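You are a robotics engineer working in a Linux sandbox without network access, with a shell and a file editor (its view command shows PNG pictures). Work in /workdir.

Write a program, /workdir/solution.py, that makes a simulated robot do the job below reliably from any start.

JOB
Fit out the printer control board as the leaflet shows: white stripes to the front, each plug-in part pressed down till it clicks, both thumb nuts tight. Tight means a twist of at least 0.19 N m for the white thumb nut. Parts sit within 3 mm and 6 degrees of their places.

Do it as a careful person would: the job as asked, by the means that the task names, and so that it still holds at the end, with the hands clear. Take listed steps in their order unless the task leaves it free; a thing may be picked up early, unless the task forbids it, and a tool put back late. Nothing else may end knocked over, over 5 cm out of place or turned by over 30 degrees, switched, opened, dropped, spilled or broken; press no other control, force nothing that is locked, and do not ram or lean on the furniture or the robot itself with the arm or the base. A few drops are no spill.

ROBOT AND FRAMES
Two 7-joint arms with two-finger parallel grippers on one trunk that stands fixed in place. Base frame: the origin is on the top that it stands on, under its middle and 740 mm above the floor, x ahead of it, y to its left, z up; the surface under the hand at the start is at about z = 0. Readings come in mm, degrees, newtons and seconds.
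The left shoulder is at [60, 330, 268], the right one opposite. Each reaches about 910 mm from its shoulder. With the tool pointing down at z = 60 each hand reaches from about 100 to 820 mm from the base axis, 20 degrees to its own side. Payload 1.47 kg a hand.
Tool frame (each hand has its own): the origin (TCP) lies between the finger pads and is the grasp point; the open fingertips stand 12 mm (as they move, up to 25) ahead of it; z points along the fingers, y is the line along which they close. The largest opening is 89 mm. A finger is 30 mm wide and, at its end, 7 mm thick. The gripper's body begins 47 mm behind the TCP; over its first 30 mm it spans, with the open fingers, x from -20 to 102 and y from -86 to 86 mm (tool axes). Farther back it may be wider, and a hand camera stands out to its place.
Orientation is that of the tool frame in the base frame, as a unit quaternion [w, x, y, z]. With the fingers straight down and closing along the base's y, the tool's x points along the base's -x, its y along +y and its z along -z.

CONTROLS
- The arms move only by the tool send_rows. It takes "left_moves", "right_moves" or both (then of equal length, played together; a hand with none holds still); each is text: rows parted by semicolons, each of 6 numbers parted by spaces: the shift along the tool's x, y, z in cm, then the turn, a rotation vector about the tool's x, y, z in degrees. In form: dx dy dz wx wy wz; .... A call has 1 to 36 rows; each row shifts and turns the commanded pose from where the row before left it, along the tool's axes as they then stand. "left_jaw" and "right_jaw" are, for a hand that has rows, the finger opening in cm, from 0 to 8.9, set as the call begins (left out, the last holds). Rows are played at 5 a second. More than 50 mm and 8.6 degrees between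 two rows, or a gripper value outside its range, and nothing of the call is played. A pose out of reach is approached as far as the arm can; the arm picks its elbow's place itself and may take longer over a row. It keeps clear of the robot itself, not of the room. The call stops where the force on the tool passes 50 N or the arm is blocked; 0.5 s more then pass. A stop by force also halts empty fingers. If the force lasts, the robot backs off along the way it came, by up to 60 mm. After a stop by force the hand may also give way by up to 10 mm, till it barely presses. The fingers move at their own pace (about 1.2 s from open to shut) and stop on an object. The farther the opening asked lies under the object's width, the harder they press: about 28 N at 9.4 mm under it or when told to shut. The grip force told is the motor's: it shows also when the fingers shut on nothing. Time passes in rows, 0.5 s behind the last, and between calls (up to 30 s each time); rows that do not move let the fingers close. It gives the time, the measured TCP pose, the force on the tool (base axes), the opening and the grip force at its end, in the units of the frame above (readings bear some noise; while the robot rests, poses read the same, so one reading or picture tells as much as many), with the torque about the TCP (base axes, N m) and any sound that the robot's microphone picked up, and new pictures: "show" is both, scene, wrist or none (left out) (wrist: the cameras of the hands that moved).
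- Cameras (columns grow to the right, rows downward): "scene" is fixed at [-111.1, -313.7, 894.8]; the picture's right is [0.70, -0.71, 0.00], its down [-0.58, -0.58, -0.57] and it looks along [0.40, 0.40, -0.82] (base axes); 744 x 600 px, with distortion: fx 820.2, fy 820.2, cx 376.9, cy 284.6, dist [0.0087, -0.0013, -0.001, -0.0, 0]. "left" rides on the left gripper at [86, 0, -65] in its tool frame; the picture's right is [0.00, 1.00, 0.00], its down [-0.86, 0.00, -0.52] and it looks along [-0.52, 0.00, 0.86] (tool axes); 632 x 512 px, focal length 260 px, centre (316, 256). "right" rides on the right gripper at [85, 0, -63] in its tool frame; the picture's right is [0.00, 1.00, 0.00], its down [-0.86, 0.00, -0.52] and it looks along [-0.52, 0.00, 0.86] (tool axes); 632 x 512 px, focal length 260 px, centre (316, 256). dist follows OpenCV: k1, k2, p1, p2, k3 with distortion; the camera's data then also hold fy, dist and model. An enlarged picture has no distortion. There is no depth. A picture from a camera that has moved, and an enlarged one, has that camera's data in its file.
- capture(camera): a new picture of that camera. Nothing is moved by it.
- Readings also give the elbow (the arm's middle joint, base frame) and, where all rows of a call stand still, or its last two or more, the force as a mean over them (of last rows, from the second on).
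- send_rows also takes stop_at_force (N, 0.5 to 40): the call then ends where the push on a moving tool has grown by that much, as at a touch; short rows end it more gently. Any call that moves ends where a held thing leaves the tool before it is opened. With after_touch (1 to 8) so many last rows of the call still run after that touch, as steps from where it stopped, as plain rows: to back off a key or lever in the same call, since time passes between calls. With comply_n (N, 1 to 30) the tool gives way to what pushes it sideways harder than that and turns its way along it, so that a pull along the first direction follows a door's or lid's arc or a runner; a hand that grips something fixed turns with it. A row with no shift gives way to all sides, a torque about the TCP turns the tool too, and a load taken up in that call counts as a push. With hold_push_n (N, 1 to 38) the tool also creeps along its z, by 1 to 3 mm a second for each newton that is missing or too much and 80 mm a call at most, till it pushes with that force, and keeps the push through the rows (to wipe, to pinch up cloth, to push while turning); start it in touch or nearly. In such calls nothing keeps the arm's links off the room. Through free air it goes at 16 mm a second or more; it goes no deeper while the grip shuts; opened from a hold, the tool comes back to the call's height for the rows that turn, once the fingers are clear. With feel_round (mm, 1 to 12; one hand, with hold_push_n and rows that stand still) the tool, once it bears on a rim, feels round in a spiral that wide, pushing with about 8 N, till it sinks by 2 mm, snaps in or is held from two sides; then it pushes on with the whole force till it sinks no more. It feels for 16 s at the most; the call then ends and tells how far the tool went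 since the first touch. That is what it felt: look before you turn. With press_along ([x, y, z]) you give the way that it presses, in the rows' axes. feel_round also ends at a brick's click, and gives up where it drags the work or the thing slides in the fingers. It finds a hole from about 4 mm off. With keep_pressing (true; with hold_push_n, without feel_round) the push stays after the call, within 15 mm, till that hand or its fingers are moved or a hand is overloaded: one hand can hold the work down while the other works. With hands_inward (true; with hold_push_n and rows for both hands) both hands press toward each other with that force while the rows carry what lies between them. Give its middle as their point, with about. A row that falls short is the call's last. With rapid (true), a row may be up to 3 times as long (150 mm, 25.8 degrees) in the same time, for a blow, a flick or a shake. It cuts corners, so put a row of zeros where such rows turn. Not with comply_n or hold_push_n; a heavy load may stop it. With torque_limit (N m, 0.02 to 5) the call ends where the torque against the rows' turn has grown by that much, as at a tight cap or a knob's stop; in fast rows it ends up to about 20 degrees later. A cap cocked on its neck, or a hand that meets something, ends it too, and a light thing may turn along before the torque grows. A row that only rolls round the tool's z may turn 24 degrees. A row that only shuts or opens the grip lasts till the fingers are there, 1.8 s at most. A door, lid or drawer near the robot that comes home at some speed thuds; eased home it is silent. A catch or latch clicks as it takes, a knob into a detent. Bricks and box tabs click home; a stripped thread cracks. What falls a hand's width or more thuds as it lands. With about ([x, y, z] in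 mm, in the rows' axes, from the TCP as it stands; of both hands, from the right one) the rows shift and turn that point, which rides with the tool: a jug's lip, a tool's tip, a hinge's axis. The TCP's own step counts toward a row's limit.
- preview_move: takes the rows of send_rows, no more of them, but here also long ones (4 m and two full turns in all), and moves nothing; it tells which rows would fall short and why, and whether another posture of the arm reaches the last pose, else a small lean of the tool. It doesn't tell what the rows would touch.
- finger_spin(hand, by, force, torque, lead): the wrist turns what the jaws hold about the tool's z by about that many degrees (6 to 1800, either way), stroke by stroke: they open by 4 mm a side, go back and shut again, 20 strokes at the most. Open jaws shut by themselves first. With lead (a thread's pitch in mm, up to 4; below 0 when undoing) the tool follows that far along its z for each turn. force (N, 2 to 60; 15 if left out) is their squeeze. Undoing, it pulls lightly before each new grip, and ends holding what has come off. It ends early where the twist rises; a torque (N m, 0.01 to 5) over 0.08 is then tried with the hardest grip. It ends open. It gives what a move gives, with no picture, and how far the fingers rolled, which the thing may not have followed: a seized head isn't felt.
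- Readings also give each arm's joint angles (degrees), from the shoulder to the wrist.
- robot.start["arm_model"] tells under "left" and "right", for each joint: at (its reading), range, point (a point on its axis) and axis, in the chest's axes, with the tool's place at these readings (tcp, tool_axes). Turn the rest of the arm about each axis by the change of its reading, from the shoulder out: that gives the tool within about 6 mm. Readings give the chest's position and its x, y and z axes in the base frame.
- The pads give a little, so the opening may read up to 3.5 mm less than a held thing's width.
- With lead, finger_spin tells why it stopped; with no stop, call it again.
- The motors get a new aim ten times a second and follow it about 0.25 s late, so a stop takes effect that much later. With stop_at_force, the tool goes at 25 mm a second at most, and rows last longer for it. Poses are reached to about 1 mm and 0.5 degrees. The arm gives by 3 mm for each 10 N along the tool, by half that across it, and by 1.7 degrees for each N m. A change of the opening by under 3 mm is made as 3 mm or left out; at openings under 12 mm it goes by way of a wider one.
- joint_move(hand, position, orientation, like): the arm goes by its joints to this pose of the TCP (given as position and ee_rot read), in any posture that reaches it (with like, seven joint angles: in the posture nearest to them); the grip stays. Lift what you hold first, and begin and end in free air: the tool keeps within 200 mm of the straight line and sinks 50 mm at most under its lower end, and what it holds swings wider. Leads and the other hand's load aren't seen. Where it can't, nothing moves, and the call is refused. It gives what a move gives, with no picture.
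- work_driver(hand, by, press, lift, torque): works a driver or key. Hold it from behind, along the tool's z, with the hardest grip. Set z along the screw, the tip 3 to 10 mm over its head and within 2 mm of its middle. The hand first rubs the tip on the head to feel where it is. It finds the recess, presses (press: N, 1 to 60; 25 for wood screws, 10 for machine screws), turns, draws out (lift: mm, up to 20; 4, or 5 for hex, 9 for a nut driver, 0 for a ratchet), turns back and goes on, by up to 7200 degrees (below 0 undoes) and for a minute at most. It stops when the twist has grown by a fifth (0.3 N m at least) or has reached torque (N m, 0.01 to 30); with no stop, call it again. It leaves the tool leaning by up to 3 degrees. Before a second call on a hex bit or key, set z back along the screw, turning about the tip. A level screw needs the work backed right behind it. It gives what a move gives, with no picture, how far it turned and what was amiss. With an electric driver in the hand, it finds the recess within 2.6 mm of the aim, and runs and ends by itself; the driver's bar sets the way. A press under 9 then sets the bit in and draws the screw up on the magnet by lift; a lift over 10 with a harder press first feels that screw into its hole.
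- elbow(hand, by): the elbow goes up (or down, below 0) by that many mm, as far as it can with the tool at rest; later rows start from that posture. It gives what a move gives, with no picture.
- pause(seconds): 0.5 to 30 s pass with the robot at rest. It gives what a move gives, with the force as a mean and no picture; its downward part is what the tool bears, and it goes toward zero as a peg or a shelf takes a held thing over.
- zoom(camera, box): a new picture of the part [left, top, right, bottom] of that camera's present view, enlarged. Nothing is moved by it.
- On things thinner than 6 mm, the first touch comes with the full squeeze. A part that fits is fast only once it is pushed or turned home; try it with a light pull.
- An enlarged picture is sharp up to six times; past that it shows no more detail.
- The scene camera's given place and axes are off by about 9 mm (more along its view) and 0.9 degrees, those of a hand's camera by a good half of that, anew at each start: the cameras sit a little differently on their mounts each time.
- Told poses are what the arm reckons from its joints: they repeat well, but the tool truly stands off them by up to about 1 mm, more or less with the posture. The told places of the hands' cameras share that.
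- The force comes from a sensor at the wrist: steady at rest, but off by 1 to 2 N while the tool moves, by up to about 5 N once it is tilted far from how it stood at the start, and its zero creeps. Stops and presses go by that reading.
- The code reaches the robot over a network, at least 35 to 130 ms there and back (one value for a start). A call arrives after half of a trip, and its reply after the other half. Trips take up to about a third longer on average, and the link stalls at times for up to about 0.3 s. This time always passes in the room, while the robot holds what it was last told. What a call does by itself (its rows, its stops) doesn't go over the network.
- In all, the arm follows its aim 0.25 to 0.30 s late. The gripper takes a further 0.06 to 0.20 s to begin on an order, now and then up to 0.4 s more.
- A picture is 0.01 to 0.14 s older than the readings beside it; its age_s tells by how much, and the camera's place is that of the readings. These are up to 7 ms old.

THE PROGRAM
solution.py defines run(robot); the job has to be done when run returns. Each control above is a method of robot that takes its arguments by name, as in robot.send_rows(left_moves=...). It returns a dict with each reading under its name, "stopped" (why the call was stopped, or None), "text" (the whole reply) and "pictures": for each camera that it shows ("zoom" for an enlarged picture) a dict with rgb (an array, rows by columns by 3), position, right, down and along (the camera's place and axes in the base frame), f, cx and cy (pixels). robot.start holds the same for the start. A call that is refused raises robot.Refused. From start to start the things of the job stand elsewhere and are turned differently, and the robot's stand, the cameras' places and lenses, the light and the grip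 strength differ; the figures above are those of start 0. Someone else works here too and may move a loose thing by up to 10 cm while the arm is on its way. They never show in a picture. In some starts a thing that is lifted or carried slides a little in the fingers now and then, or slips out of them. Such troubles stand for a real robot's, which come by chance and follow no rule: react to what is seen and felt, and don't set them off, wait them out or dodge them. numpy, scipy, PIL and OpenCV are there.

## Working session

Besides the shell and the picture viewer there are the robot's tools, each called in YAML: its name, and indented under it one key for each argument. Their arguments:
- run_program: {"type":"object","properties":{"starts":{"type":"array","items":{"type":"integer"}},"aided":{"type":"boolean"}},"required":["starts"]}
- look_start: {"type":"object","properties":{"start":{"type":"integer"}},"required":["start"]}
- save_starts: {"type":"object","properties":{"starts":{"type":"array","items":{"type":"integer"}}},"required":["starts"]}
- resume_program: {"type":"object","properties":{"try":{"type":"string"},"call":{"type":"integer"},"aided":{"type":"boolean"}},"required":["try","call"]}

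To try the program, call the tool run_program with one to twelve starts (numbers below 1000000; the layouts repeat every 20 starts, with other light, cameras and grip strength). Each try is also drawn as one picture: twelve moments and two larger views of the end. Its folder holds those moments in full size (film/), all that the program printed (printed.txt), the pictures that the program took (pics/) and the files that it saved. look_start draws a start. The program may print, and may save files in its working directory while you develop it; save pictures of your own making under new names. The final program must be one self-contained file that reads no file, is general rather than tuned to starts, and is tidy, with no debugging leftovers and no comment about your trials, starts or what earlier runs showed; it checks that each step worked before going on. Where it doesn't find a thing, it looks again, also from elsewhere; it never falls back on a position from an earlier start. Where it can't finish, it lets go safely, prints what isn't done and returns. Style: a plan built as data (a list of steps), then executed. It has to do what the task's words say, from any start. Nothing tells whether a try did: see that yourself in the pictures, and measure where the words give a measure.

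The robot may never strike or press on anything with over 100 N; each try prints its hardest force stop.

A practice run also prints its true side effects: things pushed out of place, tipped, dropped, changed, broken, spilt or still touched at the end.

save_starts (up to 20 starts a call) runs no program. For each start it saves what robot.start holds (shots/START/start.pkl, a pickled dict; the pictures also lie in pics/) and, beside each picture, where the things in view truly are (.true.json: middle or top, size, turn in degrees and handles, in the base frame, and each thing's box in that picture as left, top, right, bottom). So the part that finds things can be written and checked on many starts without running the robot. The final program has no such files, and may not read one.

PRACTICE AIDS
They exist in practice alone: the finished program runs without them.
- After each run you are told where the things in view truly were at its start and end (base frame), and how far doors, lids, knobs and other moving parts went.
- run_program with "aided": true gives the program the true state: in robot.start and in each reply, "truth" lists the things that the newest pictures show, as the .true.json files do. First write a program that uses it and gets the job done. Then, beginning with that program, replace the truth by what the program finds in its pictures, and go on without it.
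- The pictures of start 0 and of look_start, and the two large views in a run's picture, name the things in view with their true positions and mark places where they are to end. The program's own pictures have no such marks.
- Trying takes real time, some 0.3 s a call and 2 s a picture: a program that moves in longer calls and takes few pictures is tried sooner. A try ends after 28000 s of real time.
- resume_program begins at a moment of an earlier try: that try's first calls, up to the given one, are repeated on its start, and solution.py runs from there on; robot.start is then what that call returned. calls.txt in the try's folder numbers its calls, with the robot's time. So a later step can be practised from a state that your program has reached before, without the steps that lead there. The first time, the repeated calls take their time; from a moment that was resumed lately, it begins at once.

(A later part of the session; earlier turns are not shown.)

```bash
cd /workdir && cat dev/src/50_arms.py dev/src/60_lookout.py
```

```text
# ---------------------------------------------------------------- arms

MAST = np.array([(0, 0, 20, 48), (0, 0, 65, 42), (42, 0, 112, 33), (0, 0, 112, 33), (-40, 0, 112, 33), (-75, 0, 112, 42)]
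                + [(10 - z / 10, 0, z, 25) for z in range(150, 1000, 30)], float)


def placed_balls(poses, balls):
    centres = np.einsum("nij,mj->nmi", poses[:, :3, :3], balls[:, :3]) + poses[:, None, :3, 3]
    return np.concatenate([centres, np.broadcast_to(balls[:, 3:], (len(poses), len(balls), 1))], axis=2)


def gap_between(balls, others):
    """For each set of balls, its least distance from the others."""
    distance = np.linalg.norm(balls[..., :, None, :3] - others[..., None, :, :3], axis=-1)
    return (distance - balls[..., :, None, 3] - others[..., None, :, 3]).min((-1, -2))


class Arm:
    """One arm: its geometry, its newest readings and what it holds."""

    def __init__(self, name, start):
        self.name = name
        model, chest = start["arm_model"][name], square_frame(start["chest axes"], start["chest position"])
        self.zero, self.limits = np.array(model["at"]), np.array(model["range"])
        self.points, self.axes = carry(chest, model["point"]), unit(model["axis"]) @ chest[:3, :3].T
        self.tool = chest @ square_frame(model["tool_axes"], model["tcp"])
        self.column = np.array([(*self.points[0, :2], z, 62) for z in np.linspace(10, self.points[0, 2], 6)])
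        self.read(start)
        self.aim = self.pose
        picture = start["pictures"][name]
        camera = square_frame([picture[axis] for axis in ("right", "down", "along")], picture["position"])
        self.mount, self.gains = inverse(self.pose) @ camera, np.ones(3)
        self.wide = View(picture, self.pose, self.mount)
        self.load = None

    def read(self, reply):
        w, *xyz = reply[self.name + "_ee_rot"]
        self.pose = frame(Rotation.from_quat([*xyz, w]).as_matrix(), reply[self.name + "_position"])
        self.joints = np.array(reply[self.name + "_joint angles"])
        self.force = np.array(reply[self.name + "_wrist_force"])
        self.opening = max(reply[self.name + "_width"], 0.0)

    def frames(self, postures):
        """For each posture, the tool's pose, and a point on each joint's axis with its direction."""
        angles, moves = np.radians(postures - self.zero), np.tile(np.eye(4), (len(postures), 1, 1))
        points, axes = [], []
        for point, axis, angle in zip(self.points, self.axes, angles.T[..., None, None]):
            points.append(moves[:, :3, :3] @ point + moves[:, :3, 3])
            axes.append(moves[:, :3, :3] @ axis)
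            spin = np.zeros((4, 4))
            spin[:3, :3], spin[:3, 3] = np.cross(np.eye(3), axis), np.cross(point, axis)
            moves = moves @ (np.eye(4) + np.sin(angle) * spin + (1 - np.cos(angle)) * (spin @ spin))
        return moves @ self.tool, np.stack(points, 1), np.stack(axes, 1)

    def solve(self, targets, postures, rounds, easing_rounds=0):
        """Postures that reach the targets, and how freely the tool can move there (0: not reached)."""
        for count in range(rounds):
            tools, points, axes = self.frames(postures)
            turns = Rotation.from_matrix(targets[:, :3, :3] @ tools[:, :3, :3].transpose(0, 2, 1)).as_rotvec()
            error = np.c_[(targets - tools)[:, :3, 3] / 300, turns][..., None]
            effect = np.concatenate([np.cross(axes, tools[:, None, :3, 3] - points) / 300, axes], 2)
            square = effect.transpose(0, 2, 1) @ effect
            ease = -np.radians(postures)[..., None] * np.c_[[0, 0, 0.12, 0, 0.04, 0, 0.04]] * (count < easing_rounds)
            step = ease + effect @ np.linalg.solve(square + 1e-3 * np.eye(6), error - effect.transpose(0, 2, 1) @ ease)
            step = step[..., 0] / np.maximum(1, 2 * np.abs(step).max(1))
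            postures = np.clip(postures + np.degrees(step), self.limits[:, 0] + 5, self.limits[:, 1] - 5)
        freedom = np.sqrt(np.abs(np.linalg.eigvalsh(square)[:, 0]))
        return postures, freedom * (np.linalg.norm(error[..., 0], axis=1) < 3e-3)

    def balls(self, postures, opening=None):
        """For each posture, balls that cover the upper arm, the forearm, the hand, and the fingers with their load."""
        opening = self.opening if opening is None else opening
        tools, points, axes = self.frames(postures)
        shoulder, elbow, wrist = points[:, 1], points[:, 3], points[:, 4]
        back = axes[:, 4] * np.sign((axes[:, 4] * (elbow - wrist)).sum(1))[:, None]
        upper = [shoulder + (elbow - shoulder) * share - axes[:, 1] * aside
                 for share, aside in ((0, 0), (0, 85), (0.3, 70), (0.55, 10), (1, 0))]
        fore = [wrist - axes[:, 5] * 45] + [wrist + back * length for length in (0, 70, 140, 210, 280)]
        links = [np.pad(np.stack(centres, 1), ((0, 0), (0, 0), (0, 1)), constant_values=62) for centres in (upper, fore)]
        ends = [(0, side * (opening / 2 + 4), tip_reach(opening) - 14, 20) for side in (-1, 1)]
        if self.load:
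            shape = self.load.kind.shape
            count = int(shape.radius // 20) + 1
            along = shape.middle + np.outer(np.arange(1 - count, count) * 17, X)
            ends += [(*centre, min(shape.radius, 26)) for centre in carry(self.load.pose, along)]
        return *links, placed_balls(tools, hand_balls(opening)), placed_balls(tools, np.array(ends))

    def body(self, posture=None):
        posture = self.joints if posture is None else posture
        return np.concatenate([self.column] + [balls[0] for balls in self.balls(posture[None])])


Approach = namedtuple("Approach", "cost arm posture poses choice")


class Rig:
    """Plans and makes the moves of both arms, and takes their pictures."""

    def __init__(self, robot):
        self.robot, self.room = robot, Room()
        self.arms = [Arm(name, robot.start) for name in HANDS]
        self.random = np.random.default_rng(0)

    def other(self, arm):
        return self.arms[arm is self.arms[0]]

    def call(self, control, **arguments):
        reply = getattr(self.robot, control)(**arguments)
        for arm in self.arms:
            arm.read(reply)
        return reply

    # Planning

    def clearance(self, arm, postures, opening=None, other_body=None, close_work=False):
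        """For each posture, the arm's distance from all else. Close work leaves the hand's end to finer checks."""
        upper, fore, hand, ends = arm.balls(postures, opening)
        other_body = self.other(arm).body() if other_body is None else other_body
        tool = hand if close_work else np.concatenate([hand, ends], 1)
        moving = np.concatenate([fore, tool], 1)
        hand_gap = self.room.clearance(tool).min(1) + (12 if close_work else 0)
        return np.minimum.reduce([
            hand_gap, self.room.clearance(fore).min(1), gap_between(moving, np.r_[MAST, other_body]),
            gap_between(upper[:, 3:], np.r_[MAST, other_body]), gap_between(tool, arm.column),
            gap_between(tool, upper), gap_between(hand[:, :-2], fore[:, 3:]) + 15])

    def approaches(self, arm, strokes, penalties=0.0, opening=None, other_body=None, seeds=14):
        """For each stroke (a list of poses) that the arm can follow, its best posture at the first; best first."""
        strokes = np.array(strokes)
        targets = np.repeat(strokes, seeds, axis=0)
        first = self.random.uniform((-160, -60, -70, 60, -150, -40, -170), (160, 40, 70, 170, 150, 110, 170), (len(targets), 7))
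        first[::seeds] = arm.joints
        first[1::2, :6] = arm.joints[:6] / 2 + arm.zero[:6] / 2
        first, freedom = arm.solve(targets[:, 0], first, 36, 24)
        rows = np.flatnonzero(freedom > 0.04)
        if not len(rows):
            return []
        first = postures = first[rows]
        choices, worst = rows // seeds, np.zeros(len(rows))
        for index in range(strokes.shape[1]):
            postures, freedom = arm.solve(targets[rows, index], postures, 5)
            gap = self.clearance(arm, postures, opening, other_body, close_work=index > 0)
            slack = np.minimum(postures - arm.limits[:, 0], arm.limits[:, 1] - postures).min(1)
            elbow = arm.frames(postures)[1][:, 3, 2]
            strain = (np.maximum(25 - slack, 0) / 8 + np.maximum(0.2 - freedom, 0) * 20 + np.maximum(480 - elbow, 0) / 60
                      + np.maximum(35 - gap, 0) / 10)
            worst = np.maximum(worst, np.where((freedom > 0.04) & (gap > 10) & (slack > 8), strain, np.inf))
        costs = worst + np.abs(first - arm.joints).max(1) / 120 + np.broadcast_to(penalties, len(strokes))[choices]
        best = {}
        for row in np.argsort(costs):
            if np.isfinite(costs[row]):
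                best.setdefault(choices[row], Approach(costs[row], arm, first[row], strokes[choices[row]], choices[row]))
        return list(best.values())

    def route(self, arm, goal):
        """Postures to pass on the way to the goal: the shortest free way through a web of random ones."""
        ends = np.array([arm.joints, goal])
        margin = min(20, self.clearance(arm, ends).min() - 2)

        def passable(a, b):
            return self.clearance(arm, np.linspace(a, b, int(np.abs(a - b).max() / 2.5) + 2)).min() > margin

        if passable(*ends):
            return [goal]
        lifts = np.array([shift(0, 0, height) @ pose for height in (60, 140, 240) for pose in arm.frames(ends)[0]])
        raised = arm.solve(lifts, np.tile(ends, (3, 1)), 15)[0]
        for spread in (15, 35, 60):
            shares = self.random.random((150, 1))
            nodes = np.r_[raised, shares * raised[4] + (1 - shares) * raised[5] + self.random.normal(0, spread, (150, 7))]
            nodes = np.clip(nodes, arm.limits[:, 0] + 10, arm.limits[:, 1] - 10)
            nodes = np.r_[ends, nodes[self.clearance(arm, nodes) > margin][:70]]
            lengths, checked = np.linalg.norm(nodes[:, None] - nodes, axis=2) + 20, set()
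            for _ in range(250):
                before, path = dijkstra(lengths, indices=0, return_predecessors=True)[1], [1]
                while path[0] > 0:
                    path.insert(0, before[path[0]])
                if path[0] < 0:
                    break
                unchecked = [leg for leg in zip(path, path[1:]) if leg not in checked]
                if not unchecked:
                    return list(nodes[path[1:]])
                a, b = unchecked[0]
                checked.add((a, b))
                if not passable(nodes[a], nodes[b]):
                    lengths[a, b] = lengths[b, a] = np.inf
        raise Trouble(f"the {arm.name} arm finds no free way")

    # Moving

    def travel(self, approach):
        arm, path = approach.arm, [approach.arm.joints]
        for posture in self.route(arm, approach.posture):
            path += list(np.linspace(path[-1], posture, int(np.abs(posture - path[-1]).max() // 70) + 2)[1:])
        poses = [*arm.frames(np.array(path))[0][1:-1], approach.poses[0]]
        for posture, pose in zip(path[1:], poses):
            *xyz, w = Rotation.from_matrix(pose[:3, :3]).as_quat().tolist()
            try:
                reply = self.call("joint_move", hand=arm.name, position=pose[:3, 3].tolist(), orientation=[w, *xyz],
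                                  like=posture.tolist())
            except self.robot.Refused as refusal:
                raise Trouble(f"a move was refused: {refusal}")
            arm.aim = pose
            if reply["stopped"] or apart(arm.pose, pose)[0] > 8:
                arm.aim = arm.pose
                raise Trouble(f"the {arm.name} arm was held up: {reply['stopped']}")

    def go_to_any(self, arm, poses, penalties=0.0):
        """Takes the tool to the handiest of these poses; False if it can reach none."""
        for approach in self.approaches(arm, [[pose] for pose in poses], penalties)[:2]:
            try:
                self.travel(approach)
                return True
            except Trouble:
                continue
        return False

    def step_aside(self, arm, body=np.empty((0, 4))):
        """Parks the arm high up on its own side, away from a place that the other's body is about to take."""
        if len(body) and gap_between(arm.body()[len(arm.column) + 3:], body) > 110:
            return
        side = np.sign(arm.points[0, 1])
        places = [(330, 450), (180, 540), (420, 330), (250, 130)]
        strokes = [[shift(x, side * y, 400) @ turn(Z, yaw) @ DOWN] for x, y in places for yaw in range(0, 360, 60)]
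        ranked = self.approaches(arm, strokes, np.repeat(np.arange(len(places)), 6) / 2)
        if len(body):
            ranked.sort(key=lambda a: a.cost - min(gap_between(arm.body(a.posture)[len(arm.column) + 3:], body), 110) / 20)
        if ranked and apart(arm.pose, ranked[0].poses[0])[0] > 20:
            self.travel(ranked[0])

    def play(self, arm, poses, opening=None, **options):
        """Plays one row for each pose."""
        rows = [difference(a, b) / (10, 10, 10, 1, 1, 1) for a, b in zip([arm.aim, *poses], poses)]
        options[arm.name + "_moves"] = "; ".join(" ".join(f"{value:.4f}" for value in row) for row in rows)
        if opening is not None:
            options[arm.name + "_jaw"] = round(float(np.clip(opening, 0, WIDEST)) / 10, 2)
        reply = self.call("send_rows", **options)
        arm.aim = arm.pose if reply["stopped"] or "hold_push_n" in options or "comply_n" in options else poses[-1]
        return reply

    def glide(self, arm, *waypoints, pace=25, **options):
        """Moves the tool straight through the waypoints, by at most pace mm in each row."""
        poses = [arm.aim]
        for waypoint in waypoints:
            length, angle = apart(poses[-1], waypoint)
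            poses += between(poses[-1], waypoint, int(max(length / pace, angle / 6)) + 1)
        for first in range(1, len(poses), 36):
            reply = self.play(arm, poses[first:first + 36], **options)
            if reply["stopped"]:
                break
        return reply

    def set_jaws(self, arm, opening):
        self.play(arm, [arm.aim], opening)
        return arm.opening

    # Looking

    def look(self, arm):
        return View(self.robot.capture(camera=arm.name)["pictures"][arm.name], arm.pose, arm.mount, arm.gains)

    def zoom(self, arm, points, light=1.0):
        """An enlarged picture of these points, or None if the camera does not have their middle in view."""
        in_camera = carry(inverse(arm.pose @ arm.mount), points)
        pixels, size = arm.wide.pixels(in_camera), arm.wide.size
        if in_camera[:, 2].min() < 20 or not arm.wide.shows(pixels.mean(0), 8):
            return None
        span = size * np.clip((np.ptp(pixels, axis=0) / size).max(), 1 / 6, 1)
        corner = np.clip((pixels.min(0) + pixels.max(0) - span) / 2, 0, size - span)
        picture = self.robot.zoom(camera=arm.name, box=np.r_[corner, corner + span].round().astype(int).tolist())
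        return View(picture["pictures"]["zoom"], arm.pose, arm.mount, arm.gains / light)


def viewpoints(arm, target, distance, slant=10, bearings=range(0, 360, 45)):
    """Tool poses from which the camera looks at the target, at a slant from above toward each bearing."""
    poses = []
    for bearing in bearings:
        along = carry(turn(Z, bearing) @ turn(Y, -slant), -Z)
        right = carry(turn(Z, bearing), Y)
        camera = frame(np.c_[right, np.cross(along, right), along], target - along * distance)
        poses.append(camera @ inverse(arm.mount))
    return poses


# ---------------------------------------------------------------- looking round

STATIONS = ((400, 100), (130, 130), (230, 340), (400, 380))
LIKELY, SURE = 0.45, 0.65
Overview = namedtuple("Overview", "arm view hidden table light")


def cube_round(point, half_side):
    return np.array(list(itertools.product((-1, 1), repeat=3))) * half_side + point


def finger_sight(view, opening, mount_for):
    return Sight(view, fingers_shape(opening), lambda values: inverse(mount_for(values)))


def mount_from_fingers(arm, view):
    """The camera's mount, from where the open fingers show in its picture."""
    sight = finger_sight(view, arm.opening, lambda values: arm.mount @ twist(values))
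    fit = fit_edges([sight], (8, 8, 8, 0.1, 0.1, 0.3), (15, 12, 8, 5, 3, 2, 1, 0.7))
    return arm.mount @ twist(fit.values * (fit.support > 0.4))


class Lookout:
    """Keeps the room's list of things true to what the hands' cameras see."""

    def __init__(self, rig):
        self.rig, self.room = rig, rig.room
        self.board = None
        fixed = np.concatenate([MAST[:8]] + [arm.column for arm in rig.arms])
        self.room.open_up(lambda points: np.any([np.linalg.norm(points - b[:3], axis=1) < b[3] + 45 for b in fixed], axis=0))

    def others(self, arm, view, point, without=()):
        """The known shapes that may hide a point or show behind it, each with its placing in the view."""
        near = [(thing.kind.shape, thing.pose) for thing in self.room.things
                if thing not in without and thing.distance(point[None])[0] < 50]
        near += [(fingers_shape(hand.opening), hand.pose) for hand in self.rig.arms
                 if hand is arm or np.linalg.norm(hand.pose[:3, 3] - point) < 100]
        return [(shape, inverse(view.pose) @ pose) for shape, pose in near]

    def overview(self, arm):
        """A whole picture and what its pixels show. It also sets the camera's colour balance."""
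        view = self.rig.look(arm)
        hidden = ball_silhouettes(view, np.r_[MAST, arm.column, arm.balls(arm.joints[None])[0][0], self.rig.other(arm).body()])
        hidden |= grown(silhouette(view, fingers_shape(arm.opening).solids, arm.pose), 5)
        hidden[int(view.project(carry(arm.pose, (22, 0, -32)))[1]):] = True
        table = self.room.bare_table(view, hidden)
        if table.mean() > 0.05:
            change = np.float32(PAINTS["table"] / np.median(view.rgb[table], axis=0))
            arm.gains, view.rgb, view.blurs = arm.gains * change, view.rgb * change, {}
        return Overview(arm, view, hidden, table, table_light(view, table))

    def study(self, overview, kinds, point, known=None):
        """The thing of one of these kinds at a point, from an enlarged picture and those of a known thing; or None."""
        column, row = np.clip(overview.view.project(point), 0, overview.view.size - 1).astype(int)
        half_side = max(kind.shape.radius for kind in kinds) * 0.7 + 10
        view = self.rig.zoom(overview.arm, cube_round(point, half_side), overview.light[row, column])
        if view is None:
            return None
        shots = [Shot(view, self.others(overview.arm, view, point, without=[known]))]
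        on_board = self.board and self.board.distance(np.array([[*point[:2], 5]]))[0] < -4
        levels = (0, PCB_TOP, SOCKET_TOP) if on_board else (0,)
        thing = recognise(shots + list(known.shots[:2] if known else ()), kinds, point, levels)
        if known and known.shots and not (thing and thing.quality > SURE):
            thing = max([thing, recognise(shots, kinds, point, levels)], key=lambda found: found.quality if found else 0)
        return thing if thing and thing.quality > LIKELY else None

    def review(self, overview, is_wanted):
        """Forgets the things that are gone from their places, and studies anew those that are wanted or unsure."""
        view, seen = overview.view, []
        for thing in [thing for thing in self.room.things if not thing.fixed]:
            outline = silhouette(view, thing.kind.shape.solids, thing.pose)
            if outline.sum() < 20 or not view.shows(view.project(thing.middle), 10) or overview.hidden[outline].mean() > 0.3:
                continue
            if overview.table[outline].mean() > 0.5:
                self.room.things.remove(thing)
            elif is_wanted(thing):
                kinds = [kind for kind in KINDS if kind.paint == thing.kind.paint
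                         and 0.5 < kind.shape.radius / thing.kind.shape.radius < 2]
                again = self.study(overview, kinds, thing.middle, thing)
                if again:
                    vars(thing).update(vars(again))
                    seen.append(thing)
        return seen

    def discover(self, overview, within, search_board):
        """Studies the spots of colour that no known thing explains."""
        view, things, tried = overview.view, self.room.things, []
        masks, board = paint_masks(view, overview.light), silhouette(view, BOARD.shape.solids, self.board.pose)
        sockets = [solid for solid in BOARD.shape.solids if solid.paint == PAINT["green"]]
        masks["green"] &= ~grown(silhouette(view, sockets, self.board.pose), 3)
        for name in ("red",) if search_board else ("red", "orange", "white"):
            masks[name] &= ~grown(board, 2)
        while True:
            known = [silhouette(view, thing.kind.shape.solids, thing.pose) for thing in things if thing is not self.board]
            new = ~grown(np.any(known + [overview.hidden], axis=0), 3)
            spots = spots_in(view, {name: mask & new for name, mask in masks.items()}, overview.table | board)
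            spot = next((spot for spot in spots if kinds_like(spot) and within(spot.point)
                         and all(np.linalg.norm(spot.point - point) > 12 for point in tried)), None)
            if spot is None:
                return
            tried.append(spot.point)
            thing = self.study(overview, kinds_like(spot), spot.point)
            if thing and all(other.distance(thing.middle[None])[0] > 1 for other in things):
                things.append(thing)

    def scan(self, arm, centre, radius, is_wanted=lambda thing: thing.quality < SURE, search_board=False):
        """Takes in what the camera sees within a radius of the centre. Returns the known things that it saw anew."""
        def within(point):
            return np.linalg.norm((point - centre)[:2]) < radius

        overview = self.overview(arm)
        seen = self.review(overview, lambda thing: within(thing.middle) and is_wanted(thing))
        self.discover(overview, within, search_board)
        outlines = [silhouette(overview.view, thing.kind.shape.solids, thing.pose) for thing in self.room.things]
        self.room.carve(overview.view, (overview.table | grown(np.any(outlines, axis=0), 7)) & ~overview.hidden)
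        return seen

    def tour(self, offset=(0, 0)):
        """Takes each camera over its half of the table, and yields its arm at each station."""
        for arm in self.rig.arms:
            self.rig.step_aside(self.rig.other(arm))
            for x, y in np.add(STATIONS, offset):
                if self.rig.go_to_any(arm, viewpoints(arm, np.array([x, y * np.sign(arm.points[0, 1]), 0]), 470)):
                    yield arm

    def find_board(self):
        for arm in itertools.chain(self.rig.arms, self.tour(), self.tour((-40, -60))):
            _, view, hidden, table, light = overview = self.overview(arm)
            self.room.carve(view, table)
            for spot in spots_in(view, {"red": grown(paint_masks(view, light)["red"] & ~hidden, 3)}, table):
                board = 130 < spot.length < 210 and self.study(overview, [BOARD], spot.point)
                if board:
                    board.fixed = True
                    return board
        raise Trouble("the board is nowhere to be seen")

    def calibrate(self):
        """Finds the board, and how the cameras truly sit, from pictures of the board and of the fingers."""
        rig, arms = self.rig, self.rig.arms
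        for arm in arms:
            rig.glide(arm, shift(0, 0, max(400 - arm.pose[2, 3], 0)) @ arm.pose, pace=45, opening=WIDEST)
            arm.mount = mount_from_fingers(arm, rig.look(arm))
        self.board = board = self.find_board()
        self.room.things.append(board)
        sights, sigmas = [], [3, 3, 3, 0.6, 0.6, 0.6] * 2 + [10, 10, 1, 0.1, 0.1, 3]

        def add_sights(arm, first):
            def mount_for(values):
                return arm.mount @ twist(values[6 * arms.index(arm):][:6])
            view = rig.zoom(arm, carry(board.pose, BOARD.shape.corners[:8]))
            overview = self.overview(arm)
            self.room.carve(overview.view, overview.table)
            sights.append(finger_sight(overview.view, arm.opening, mount_for))
            sights.append(Sight(view, BOARD.shape, lambda values: inverse(
                shift(values[first:first + 3]) @ view.tool @ mount_for(values)) @ board.pose @ twist(values[12:18])))
            sigmas.extend([0.3] * 3)

        for arm in arms:
            rig.step_aside(rig.other(arm))
            for bearing in (-80, 0, 80):
                if rig.go_to_any(arm, viewpoints(arm, board.middle, 450, 20, (bearing - 20, bearing, bearing + 20))):
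                    add_sights(arm, len(sigmas))
        fit = fit_edges(sights, sigmas, (6, 4, 2.5, 1.5, 1, 0.7))
        if fit.support < 0.4:
            raise Trouble("the cameras could not be calibrated on the board")
        for index, arm in enumerate(arms):
            arm.mount = arm.mount @ twist(fit.values[6 * index:][:6])
        board.pose = board.pose @ twist(fit.values[12:18])

    def survey(self, offset=(0, 0)):
        for arm in self.tour(offset):
            self.scan(arm, carry(arm.pose @ arm.mount, (0, 0, 440)), 230)
```

```bash
cd /workdir && cat dev/mods.py dev/x_debug.py dev/x_survey.py dev/chk_survey.py dev/show.py dev/build.py dev/tab.py dev/mont.py
```

```text
import glob,os
_d=os.path.dirname(os.path.abspath(__file__))
for _f in sorted(glob.glob(_d+'/src/*.py')): exec(compile(open(_f).read(),_f,'exec'))
import pickle,time,json,sys
np.set_printoptions(precision=2,suppress=True,linewidth=200)
def draw(view,shape,placing,others=(),reach=.6,k=1,gamma=.7,im=None):
    if im is None:
        im=np.clip((np.maximum(view.rgb,0)/255.)**gamma*255,0,255).astype('u1'); im=cv2.resize(im,None,fx=k,fy=k,interpolation=cv2.INTER_CUBIC)
    o=outline_of(view,shape,placing,others)
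    if len(o.points)>5:
        f,c=seek_edges(view,o,reach); e=np.abs(((f-o.pixels)*o.normals).sum(1))*o.scale
        for p,cc,ee,s in zip(o.pixels,c,e,o.scale):
            cv2.circle(im,tuple((((p+.5)*k-.5)*16).astype(int)),16,(0,255,255) if cc>0 and ee<.12+s else (255,255,0) if cc>0 else (255,0,255),-1,cv2.LINE_AA,4)
    return im
def sheet(ims,cols,name='view/a.png',sc=1):
    if sc!=1: ims=[cv2.resize(i,None,fx=sc,fy=sc,interpolation=cv2.INTER_AREA) for i in ims]
    h=max(i.shape[0] for i in ims); w=max(i.shape[1] for i in ims); M=np.zeros((h*((len(ims)+cols-1)//cols),w*cols,3),'u1')
    for n,i in enumerate(ims): M[n//cols*h:n//cols*h+i.shape[0],n%cols*w:n%cols*w+i.shape[1]]=i
    cv2.imwrite(name,M[...,::-1])
def fit_dims(make,dims,free,sights,sigmas,reaches,values=None,dsig=1.0):
    """sights: (view, placing(values), others). Also fits the named dims."""
    sigmas=np.asarray(sigmas,float); n=len(sigmas); values=np.zeros(n) if values is None else values.copy(); dims=dict(dims); d0=np.array([dims[k] for k in free])
    for reach in reaches:
        shape=make(**dims); alt=[make(**{**dims,k:dims[k]+.01}) for k in free]; E=[];J=[];W=[];G=[]
        for view,placing,others in sights:
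            T=placing(values); o=outline_of(view,shape,T,others)
            if len(o.points)<6: continue
            f,c=seek_edges(view,o,reach)
            er=lambda T,pts:((view.pixels(carry(T,pts))-f)*o.normals).sum(1)*o.scale
            e=er(T,o.points); cols=[]
            for s in np.eye(n)*.01:
                T2=placing(values+s); cols.append(er(T2,o.points)-e if np.abs(T2-T).max()>0 else 0*e)
            cols+=[er(T,a.edge_points(o.edges,o.shares,o.outward))-e for a in alt]
            E.append(e);J.append(np.array(cols).T/.01);W.append(c*min(1,200/len(c)));G.append(o.scale)
        E,J,W,G=map(np.concatenate,(E,J,W,G)); sg=np.r_[sigmas,np.full(len(free),dsig)]; cur=np.r_[values,np.array([dims[k] for k in free])-d0]; step=0*cur
        for cut in (1.5,1.2,1,.8,.6,.6,.6):
            w=np.clip(1-((E+J@step)/np.maximum(cut*reach,1.2*G))**2,0,1)**2*W/(.06+.3*G+.1*reach)**2
            N=J.T@(J*w[:,None])+np.diag(sg**-2.); step=-np.linalg.solve(N,J.T@(w*E)+cur/sg**2)
        values+=step[:n]
        for k,s in zip(free,step[n:]): dims[k]+=s
    r=E+J@step; sd=np.sqrt(np.diag(np.linalg.inv(N)))[n:]
    print('support',np.mean((np.abs(r)<.12+G)&(W>0)).round(2),'med',np.median(np.abs(r[W>0])).round(3))
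    print(', '.join(f'{k}={dims[k]:.2f}'+(f'(±{s:.2f})' if s>.06 else '') for k,s in zip(free,sd)))
    return dims,values
KN={k.name:k for k in (*KINDS,BOARD)}
def unplain(o):
    if isinstance(o,tuple):
        if o[0]=='View':
            v=View(dict(rgb=cv2.imdecode(o[1],1),f=o[2],cx=o[3][0]+.5,cy=o[3][1]+.5),o[4],inverse(o[4])@o[5],1.25); return v
        if o[0]=='Kind': return KN[o[1]]
        if o[0]=='Thing': return Thing(KN[o[1]],o[2],o[3],fixed=o[4])
        if o[0]=='Shape': return Shape(Solid(*s) for s in o[1])
    if isinstance(o,list): return [unplain(x) for x in o]
    if isinstance(o,dict): return {k:unplain(v) for k,v in o.items()}
    return o
def load(f): return unplain(pickle.load(open(f,'rb')))
def truth(s):
    T={}
    for c in ('scene','left','right'):
        for t in json.load(open(f'/workdir/shots/{s%20}/pics/000_{c}.true.json'))['things']: T[(t['name'],tuple(t['centre']))]=t
    return list(T.values())
def th(t): return 'None' if t is None else f'{t.kind.name} {t.middle.round(1)} up{t.pose[2,:3]} q{t.quality:.2f}'
def room_of(d):
    u,things,m=pickle.load(open(d+'/room.pkl','rb')); r=Room(); r.unseen=np.unpackbits(u)[:r.unseen.size].reshape(r.unseen.shape)>0; r.things=unplain(things); return r,m
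def room_map(r,k=3):
    r.distance_to_unknown(np.zeros((1,3))); H=(r.blocked*(np.arange(r.COUNTS[2])+1)).max(2)*6
    im=cv2.applyColorMap((H*255//300).astype('u1'),cv2.COLORMAP_TURBO)[...,::-1].copy(); im[H==0]=200
    im=cv2.resize(im,None,fx=k,fy=k,interpolation=cv2.INTER_NEAREST)
    for t in r.things:
        p=((carry(t.pose,t.kind.shape.corners)-r.CORNER)/6+.5)[:,1::-1]*k; cv2.polylines(im,[cv2.convexHull(p.astype('i4'))],True,PAINTS[t.kind.paint],1)
    return im[::-1,::-1]
import pickle as _pk, time as _tm, os as _os, traceback as _tb
np.set_printoptions(precision=2,suppress=True,linewidth=200)
_LOG=open('log.txt','w',buffering=1); _N=[0,0.0,0]; _os.makedirs('dump',exist_ok=True)
def log(*a): print(f'[{_N[0]} {_N[1]:.0f}s]',*a,file=_LOG)
def _plain(o):
    if isinstance(o,View): return ('View',cv2.imencode('.png',np.clip(o.rgb*.8+.5,0,255).astype('u1'))[1],o.focal,o.centre,o.tool,o.pose)
    if isinstance(o,Kind): return ('Kind',o.name)
    if isinstance(o,Thing): return ('Thing',o.kind.name,o.pose,o.quality,o.fixed)
    if isinstance(o,Shape): return ('Shape',[tuple(s) for s in o.solids])
    if isinstance(o,(list,tuple)): return [_plain(x) for x in o]
    if isinstance(o,dict): return {k:_plain(v) for k,v in o.items()}
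    return o
def dump(tag,*o):
    _N[2]+=1; n=f'{_N[2]:03d}_{tag}'; _pk.dump(_plain(o),open(f'dump/{n}.pkl','wb')); return n
def _th(t): return 'None' if t is None else f'{t.kind.name} {t.middle.round(1)} up{t.pose[2,:3]} q{t.quality:.2f}'
_recognise=recognise
def recognise(shots,kinds,point,*a):
    t=_recognise(shots,kinds,point,*a); log('  rec',dump('rec',shots[0][0],t,shots[0][1],kinds,point,a,shots[1:]),len(shots),point[:2].round(),'->',_th(t)); return t
_call=Rig.call
def call(self,control,**k):
    r=_call(self,control,**k); _N[0]+=1; _N[1]=r['clock']
    extra=[l for l in r['text'].split('\n') if l and not l.startswith(('left_','right_','chest','clock'))]
    if extra or r['stopped']: log('    reply',control,r['stopped'],'|',' / '.join(extra)[:400])
    return r
Rig.call=call
_init=Trouble.__init__
def _tinit(self,*a): _init(self,*a); log('TROUBLE',*a)
Trouble.__init__=_tinit
def dump_room(rig): _pk.dump((np.packbits(rig.room.unseen),_plain(rig.room.things),[a.mount for a in rig.arms]),open('room.pkl','wb'))
def run(robot):
    rig=Rig(robot); eyes=Lookout(rig); m0=[a.mount for a in rig.arms]
    try:
        eyes.calibrate(); log('board',difference(shift(0,0,0)@turn(Z,-90),eyes.board.pose),[difference(m,a.mount) for m,a in zip(m0,rig.arms)],_tm.process_time())
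        eyes.survey()
    finally: dump_room(rig)
    log('cpu',_tm.process_time())
    a=rig.arms[0]
    if rig.go_to_any(a,viewpoints(a,eyes.board.pose[:3,3]+[270,0,130],430,55,(0,))): dump('leaflet',rig.zoom(a,eyes.board.pose[:3,3]+[[200,-190,0],[200,190,0],[340,-190,266],[340,190,266]]))
import sys; sys.path.insert(0,'dev')
from mods import *
ims=[]
for d in sorted(glob.glob(f'runs/{sys.argv[1]}_start*')):
    s=int(d.split('start')[1]); r,m=room_of(d); T=truth(s); o=[]; E=[]
    for t in r.things[1:]:
        b=min(T,key=lambda u:np.linalg.norm(u['centre']-t.middle)); e=t.middle-b['centre']
        if np.linalg.norm(e)>3 or not all(w in b['name'] for w in t.kind.name.split()) or t.quality<.6: o.append(f"{th(t)} vs {b['name']} {e.round(1)}")
        else: E.append(e)
    print(s,len(r.things)-1,'things; rms',np.sqrt(np.mean(np.square(E),0)),[l.strip()[-150:] for l in open(d+'/log.txt') if 'board [' in l and 'rec' not in l or 'cpu' in l or 'TROUBLE' in l],*o,sep='\n   ' if o else ' ')
    ims.append(room_map(r))
sheet(ims,3)
"""show.py rundir n n n ... [-r redo] [-c crop]"""
import sys; sys.path.insert(0,'/workdir/dev')
from mods import *
a=sys.argv[1:]; redo='-r' in a; ims=[]; crop='-c' in a
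for n in a:
    if n[0]=='-': continue
    if 'start' in n: d='runs/'+n; continue
    f=glob.glob(f'{d}/dump/{int(n):03d}_*')[0]; o=load(f); v=o[0]; t=o[1] if len(o)>1 else None; oth=[tuple(x) for x in o[2]] if len(o)>2 else []
    if redo and 'rec' in f: t=recognise([Shot(v,oth)]+[Shot(*x) for x in (o[6] if len(o)>6 else [])],o[3],o[4],*o[5])
    k=2 if crop else 1
    im=draw(v,t.kind.shape,inverse(v.pose)@t.pose,oth,k=k,gamma=.9) if t else cv2.resize(v.rgb.clip(0,255).astype('u1'),None,fx=k,fy=k)
    if crop: im=im[256:768,316:948].copy()
    cv2.putText(im,f'{n} {th(t)}',(4,20),0,.55,(255,255,0),2); ims.append(im)
sheet(ims,min(len(ims),2 if len(ims)==4 else 3 if len(ims)<10 else 4),sc=1 if len(ims)<5 else .8 if len(ims)<10 else .7)
"""python3 dev/build.py [extra.py]  -> solution.py (src + optional dev tail)"""
import glob,sys
s=''.join(open(f).read() for f in sorted(glob.glob('/workdir/dev/src/*.py')))
for f in sys.argv[1:]: s+='\n\n'+open(f).read()
open('/workdir/solution.py','w').write(s); compile(s,'solution.py','exec'); print(len(s.splitlines()),'lines')
import json,pickle,glob
for s in range(20):
    d=pickle.load(open(f'shots/{s}/start.pkl','rb'))
    T={}
    for c in ('scene','left','right'):
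        for t in json.load(open(f'shots/{s}/pics/000_{c}.true.json'))['things']:
            T[(t['name'],tuple(t['centre']))]=t
    print('==',s,d['left_position'],d['right_position'],d['chest position'],d['pictures']['scene']['position'], d['arm_model']['left']['point'][0], d['pictures']['left']['f'])
    print('  '+'; '.join(f"{k[0].replace('motor driver','d').replace('terminal block','tb').replace('white ','').replace('orange ','').replace(' module','')} {int(k[1][0])},{int(k[1][1])},{int(k[1][2])} y{int(T[k]['yaw'])} t{T[k]['tilt']}" for k in sorted(T)))
import sys
from PIL import Image, ImageDraw
import os
out=sys.argv[1]; cols=int(sys.argv[2]); sc=float(sys.argv[3]); fs=sys.argv[4:]
ims=[Image.open(f).convert('RGB') for f in fs]
ims=[i.resize((int(i.width*sc),int(i.height*sc)),Image.LANCZOS) if sc!=1 else i for i in ims]
w=max(i.width for i in ims); h=max(i.height for i in ims)
rows=(len(ims)+cols-1)//cols
M=Image.new('RGB',(w*cols,h*rows))
for k,i in enumerate(ims):
    d=ImageDraw.Draw(i); n=os.path.basename(fs[k])[:-4]; d.rectangle([0,0,6*len(n)+4,12],fill='black'); d.text((2,0),n,fill='yellow')
    M.paste(i,((k%cols)*w,(k//cols)*h))
M.save(out)
```

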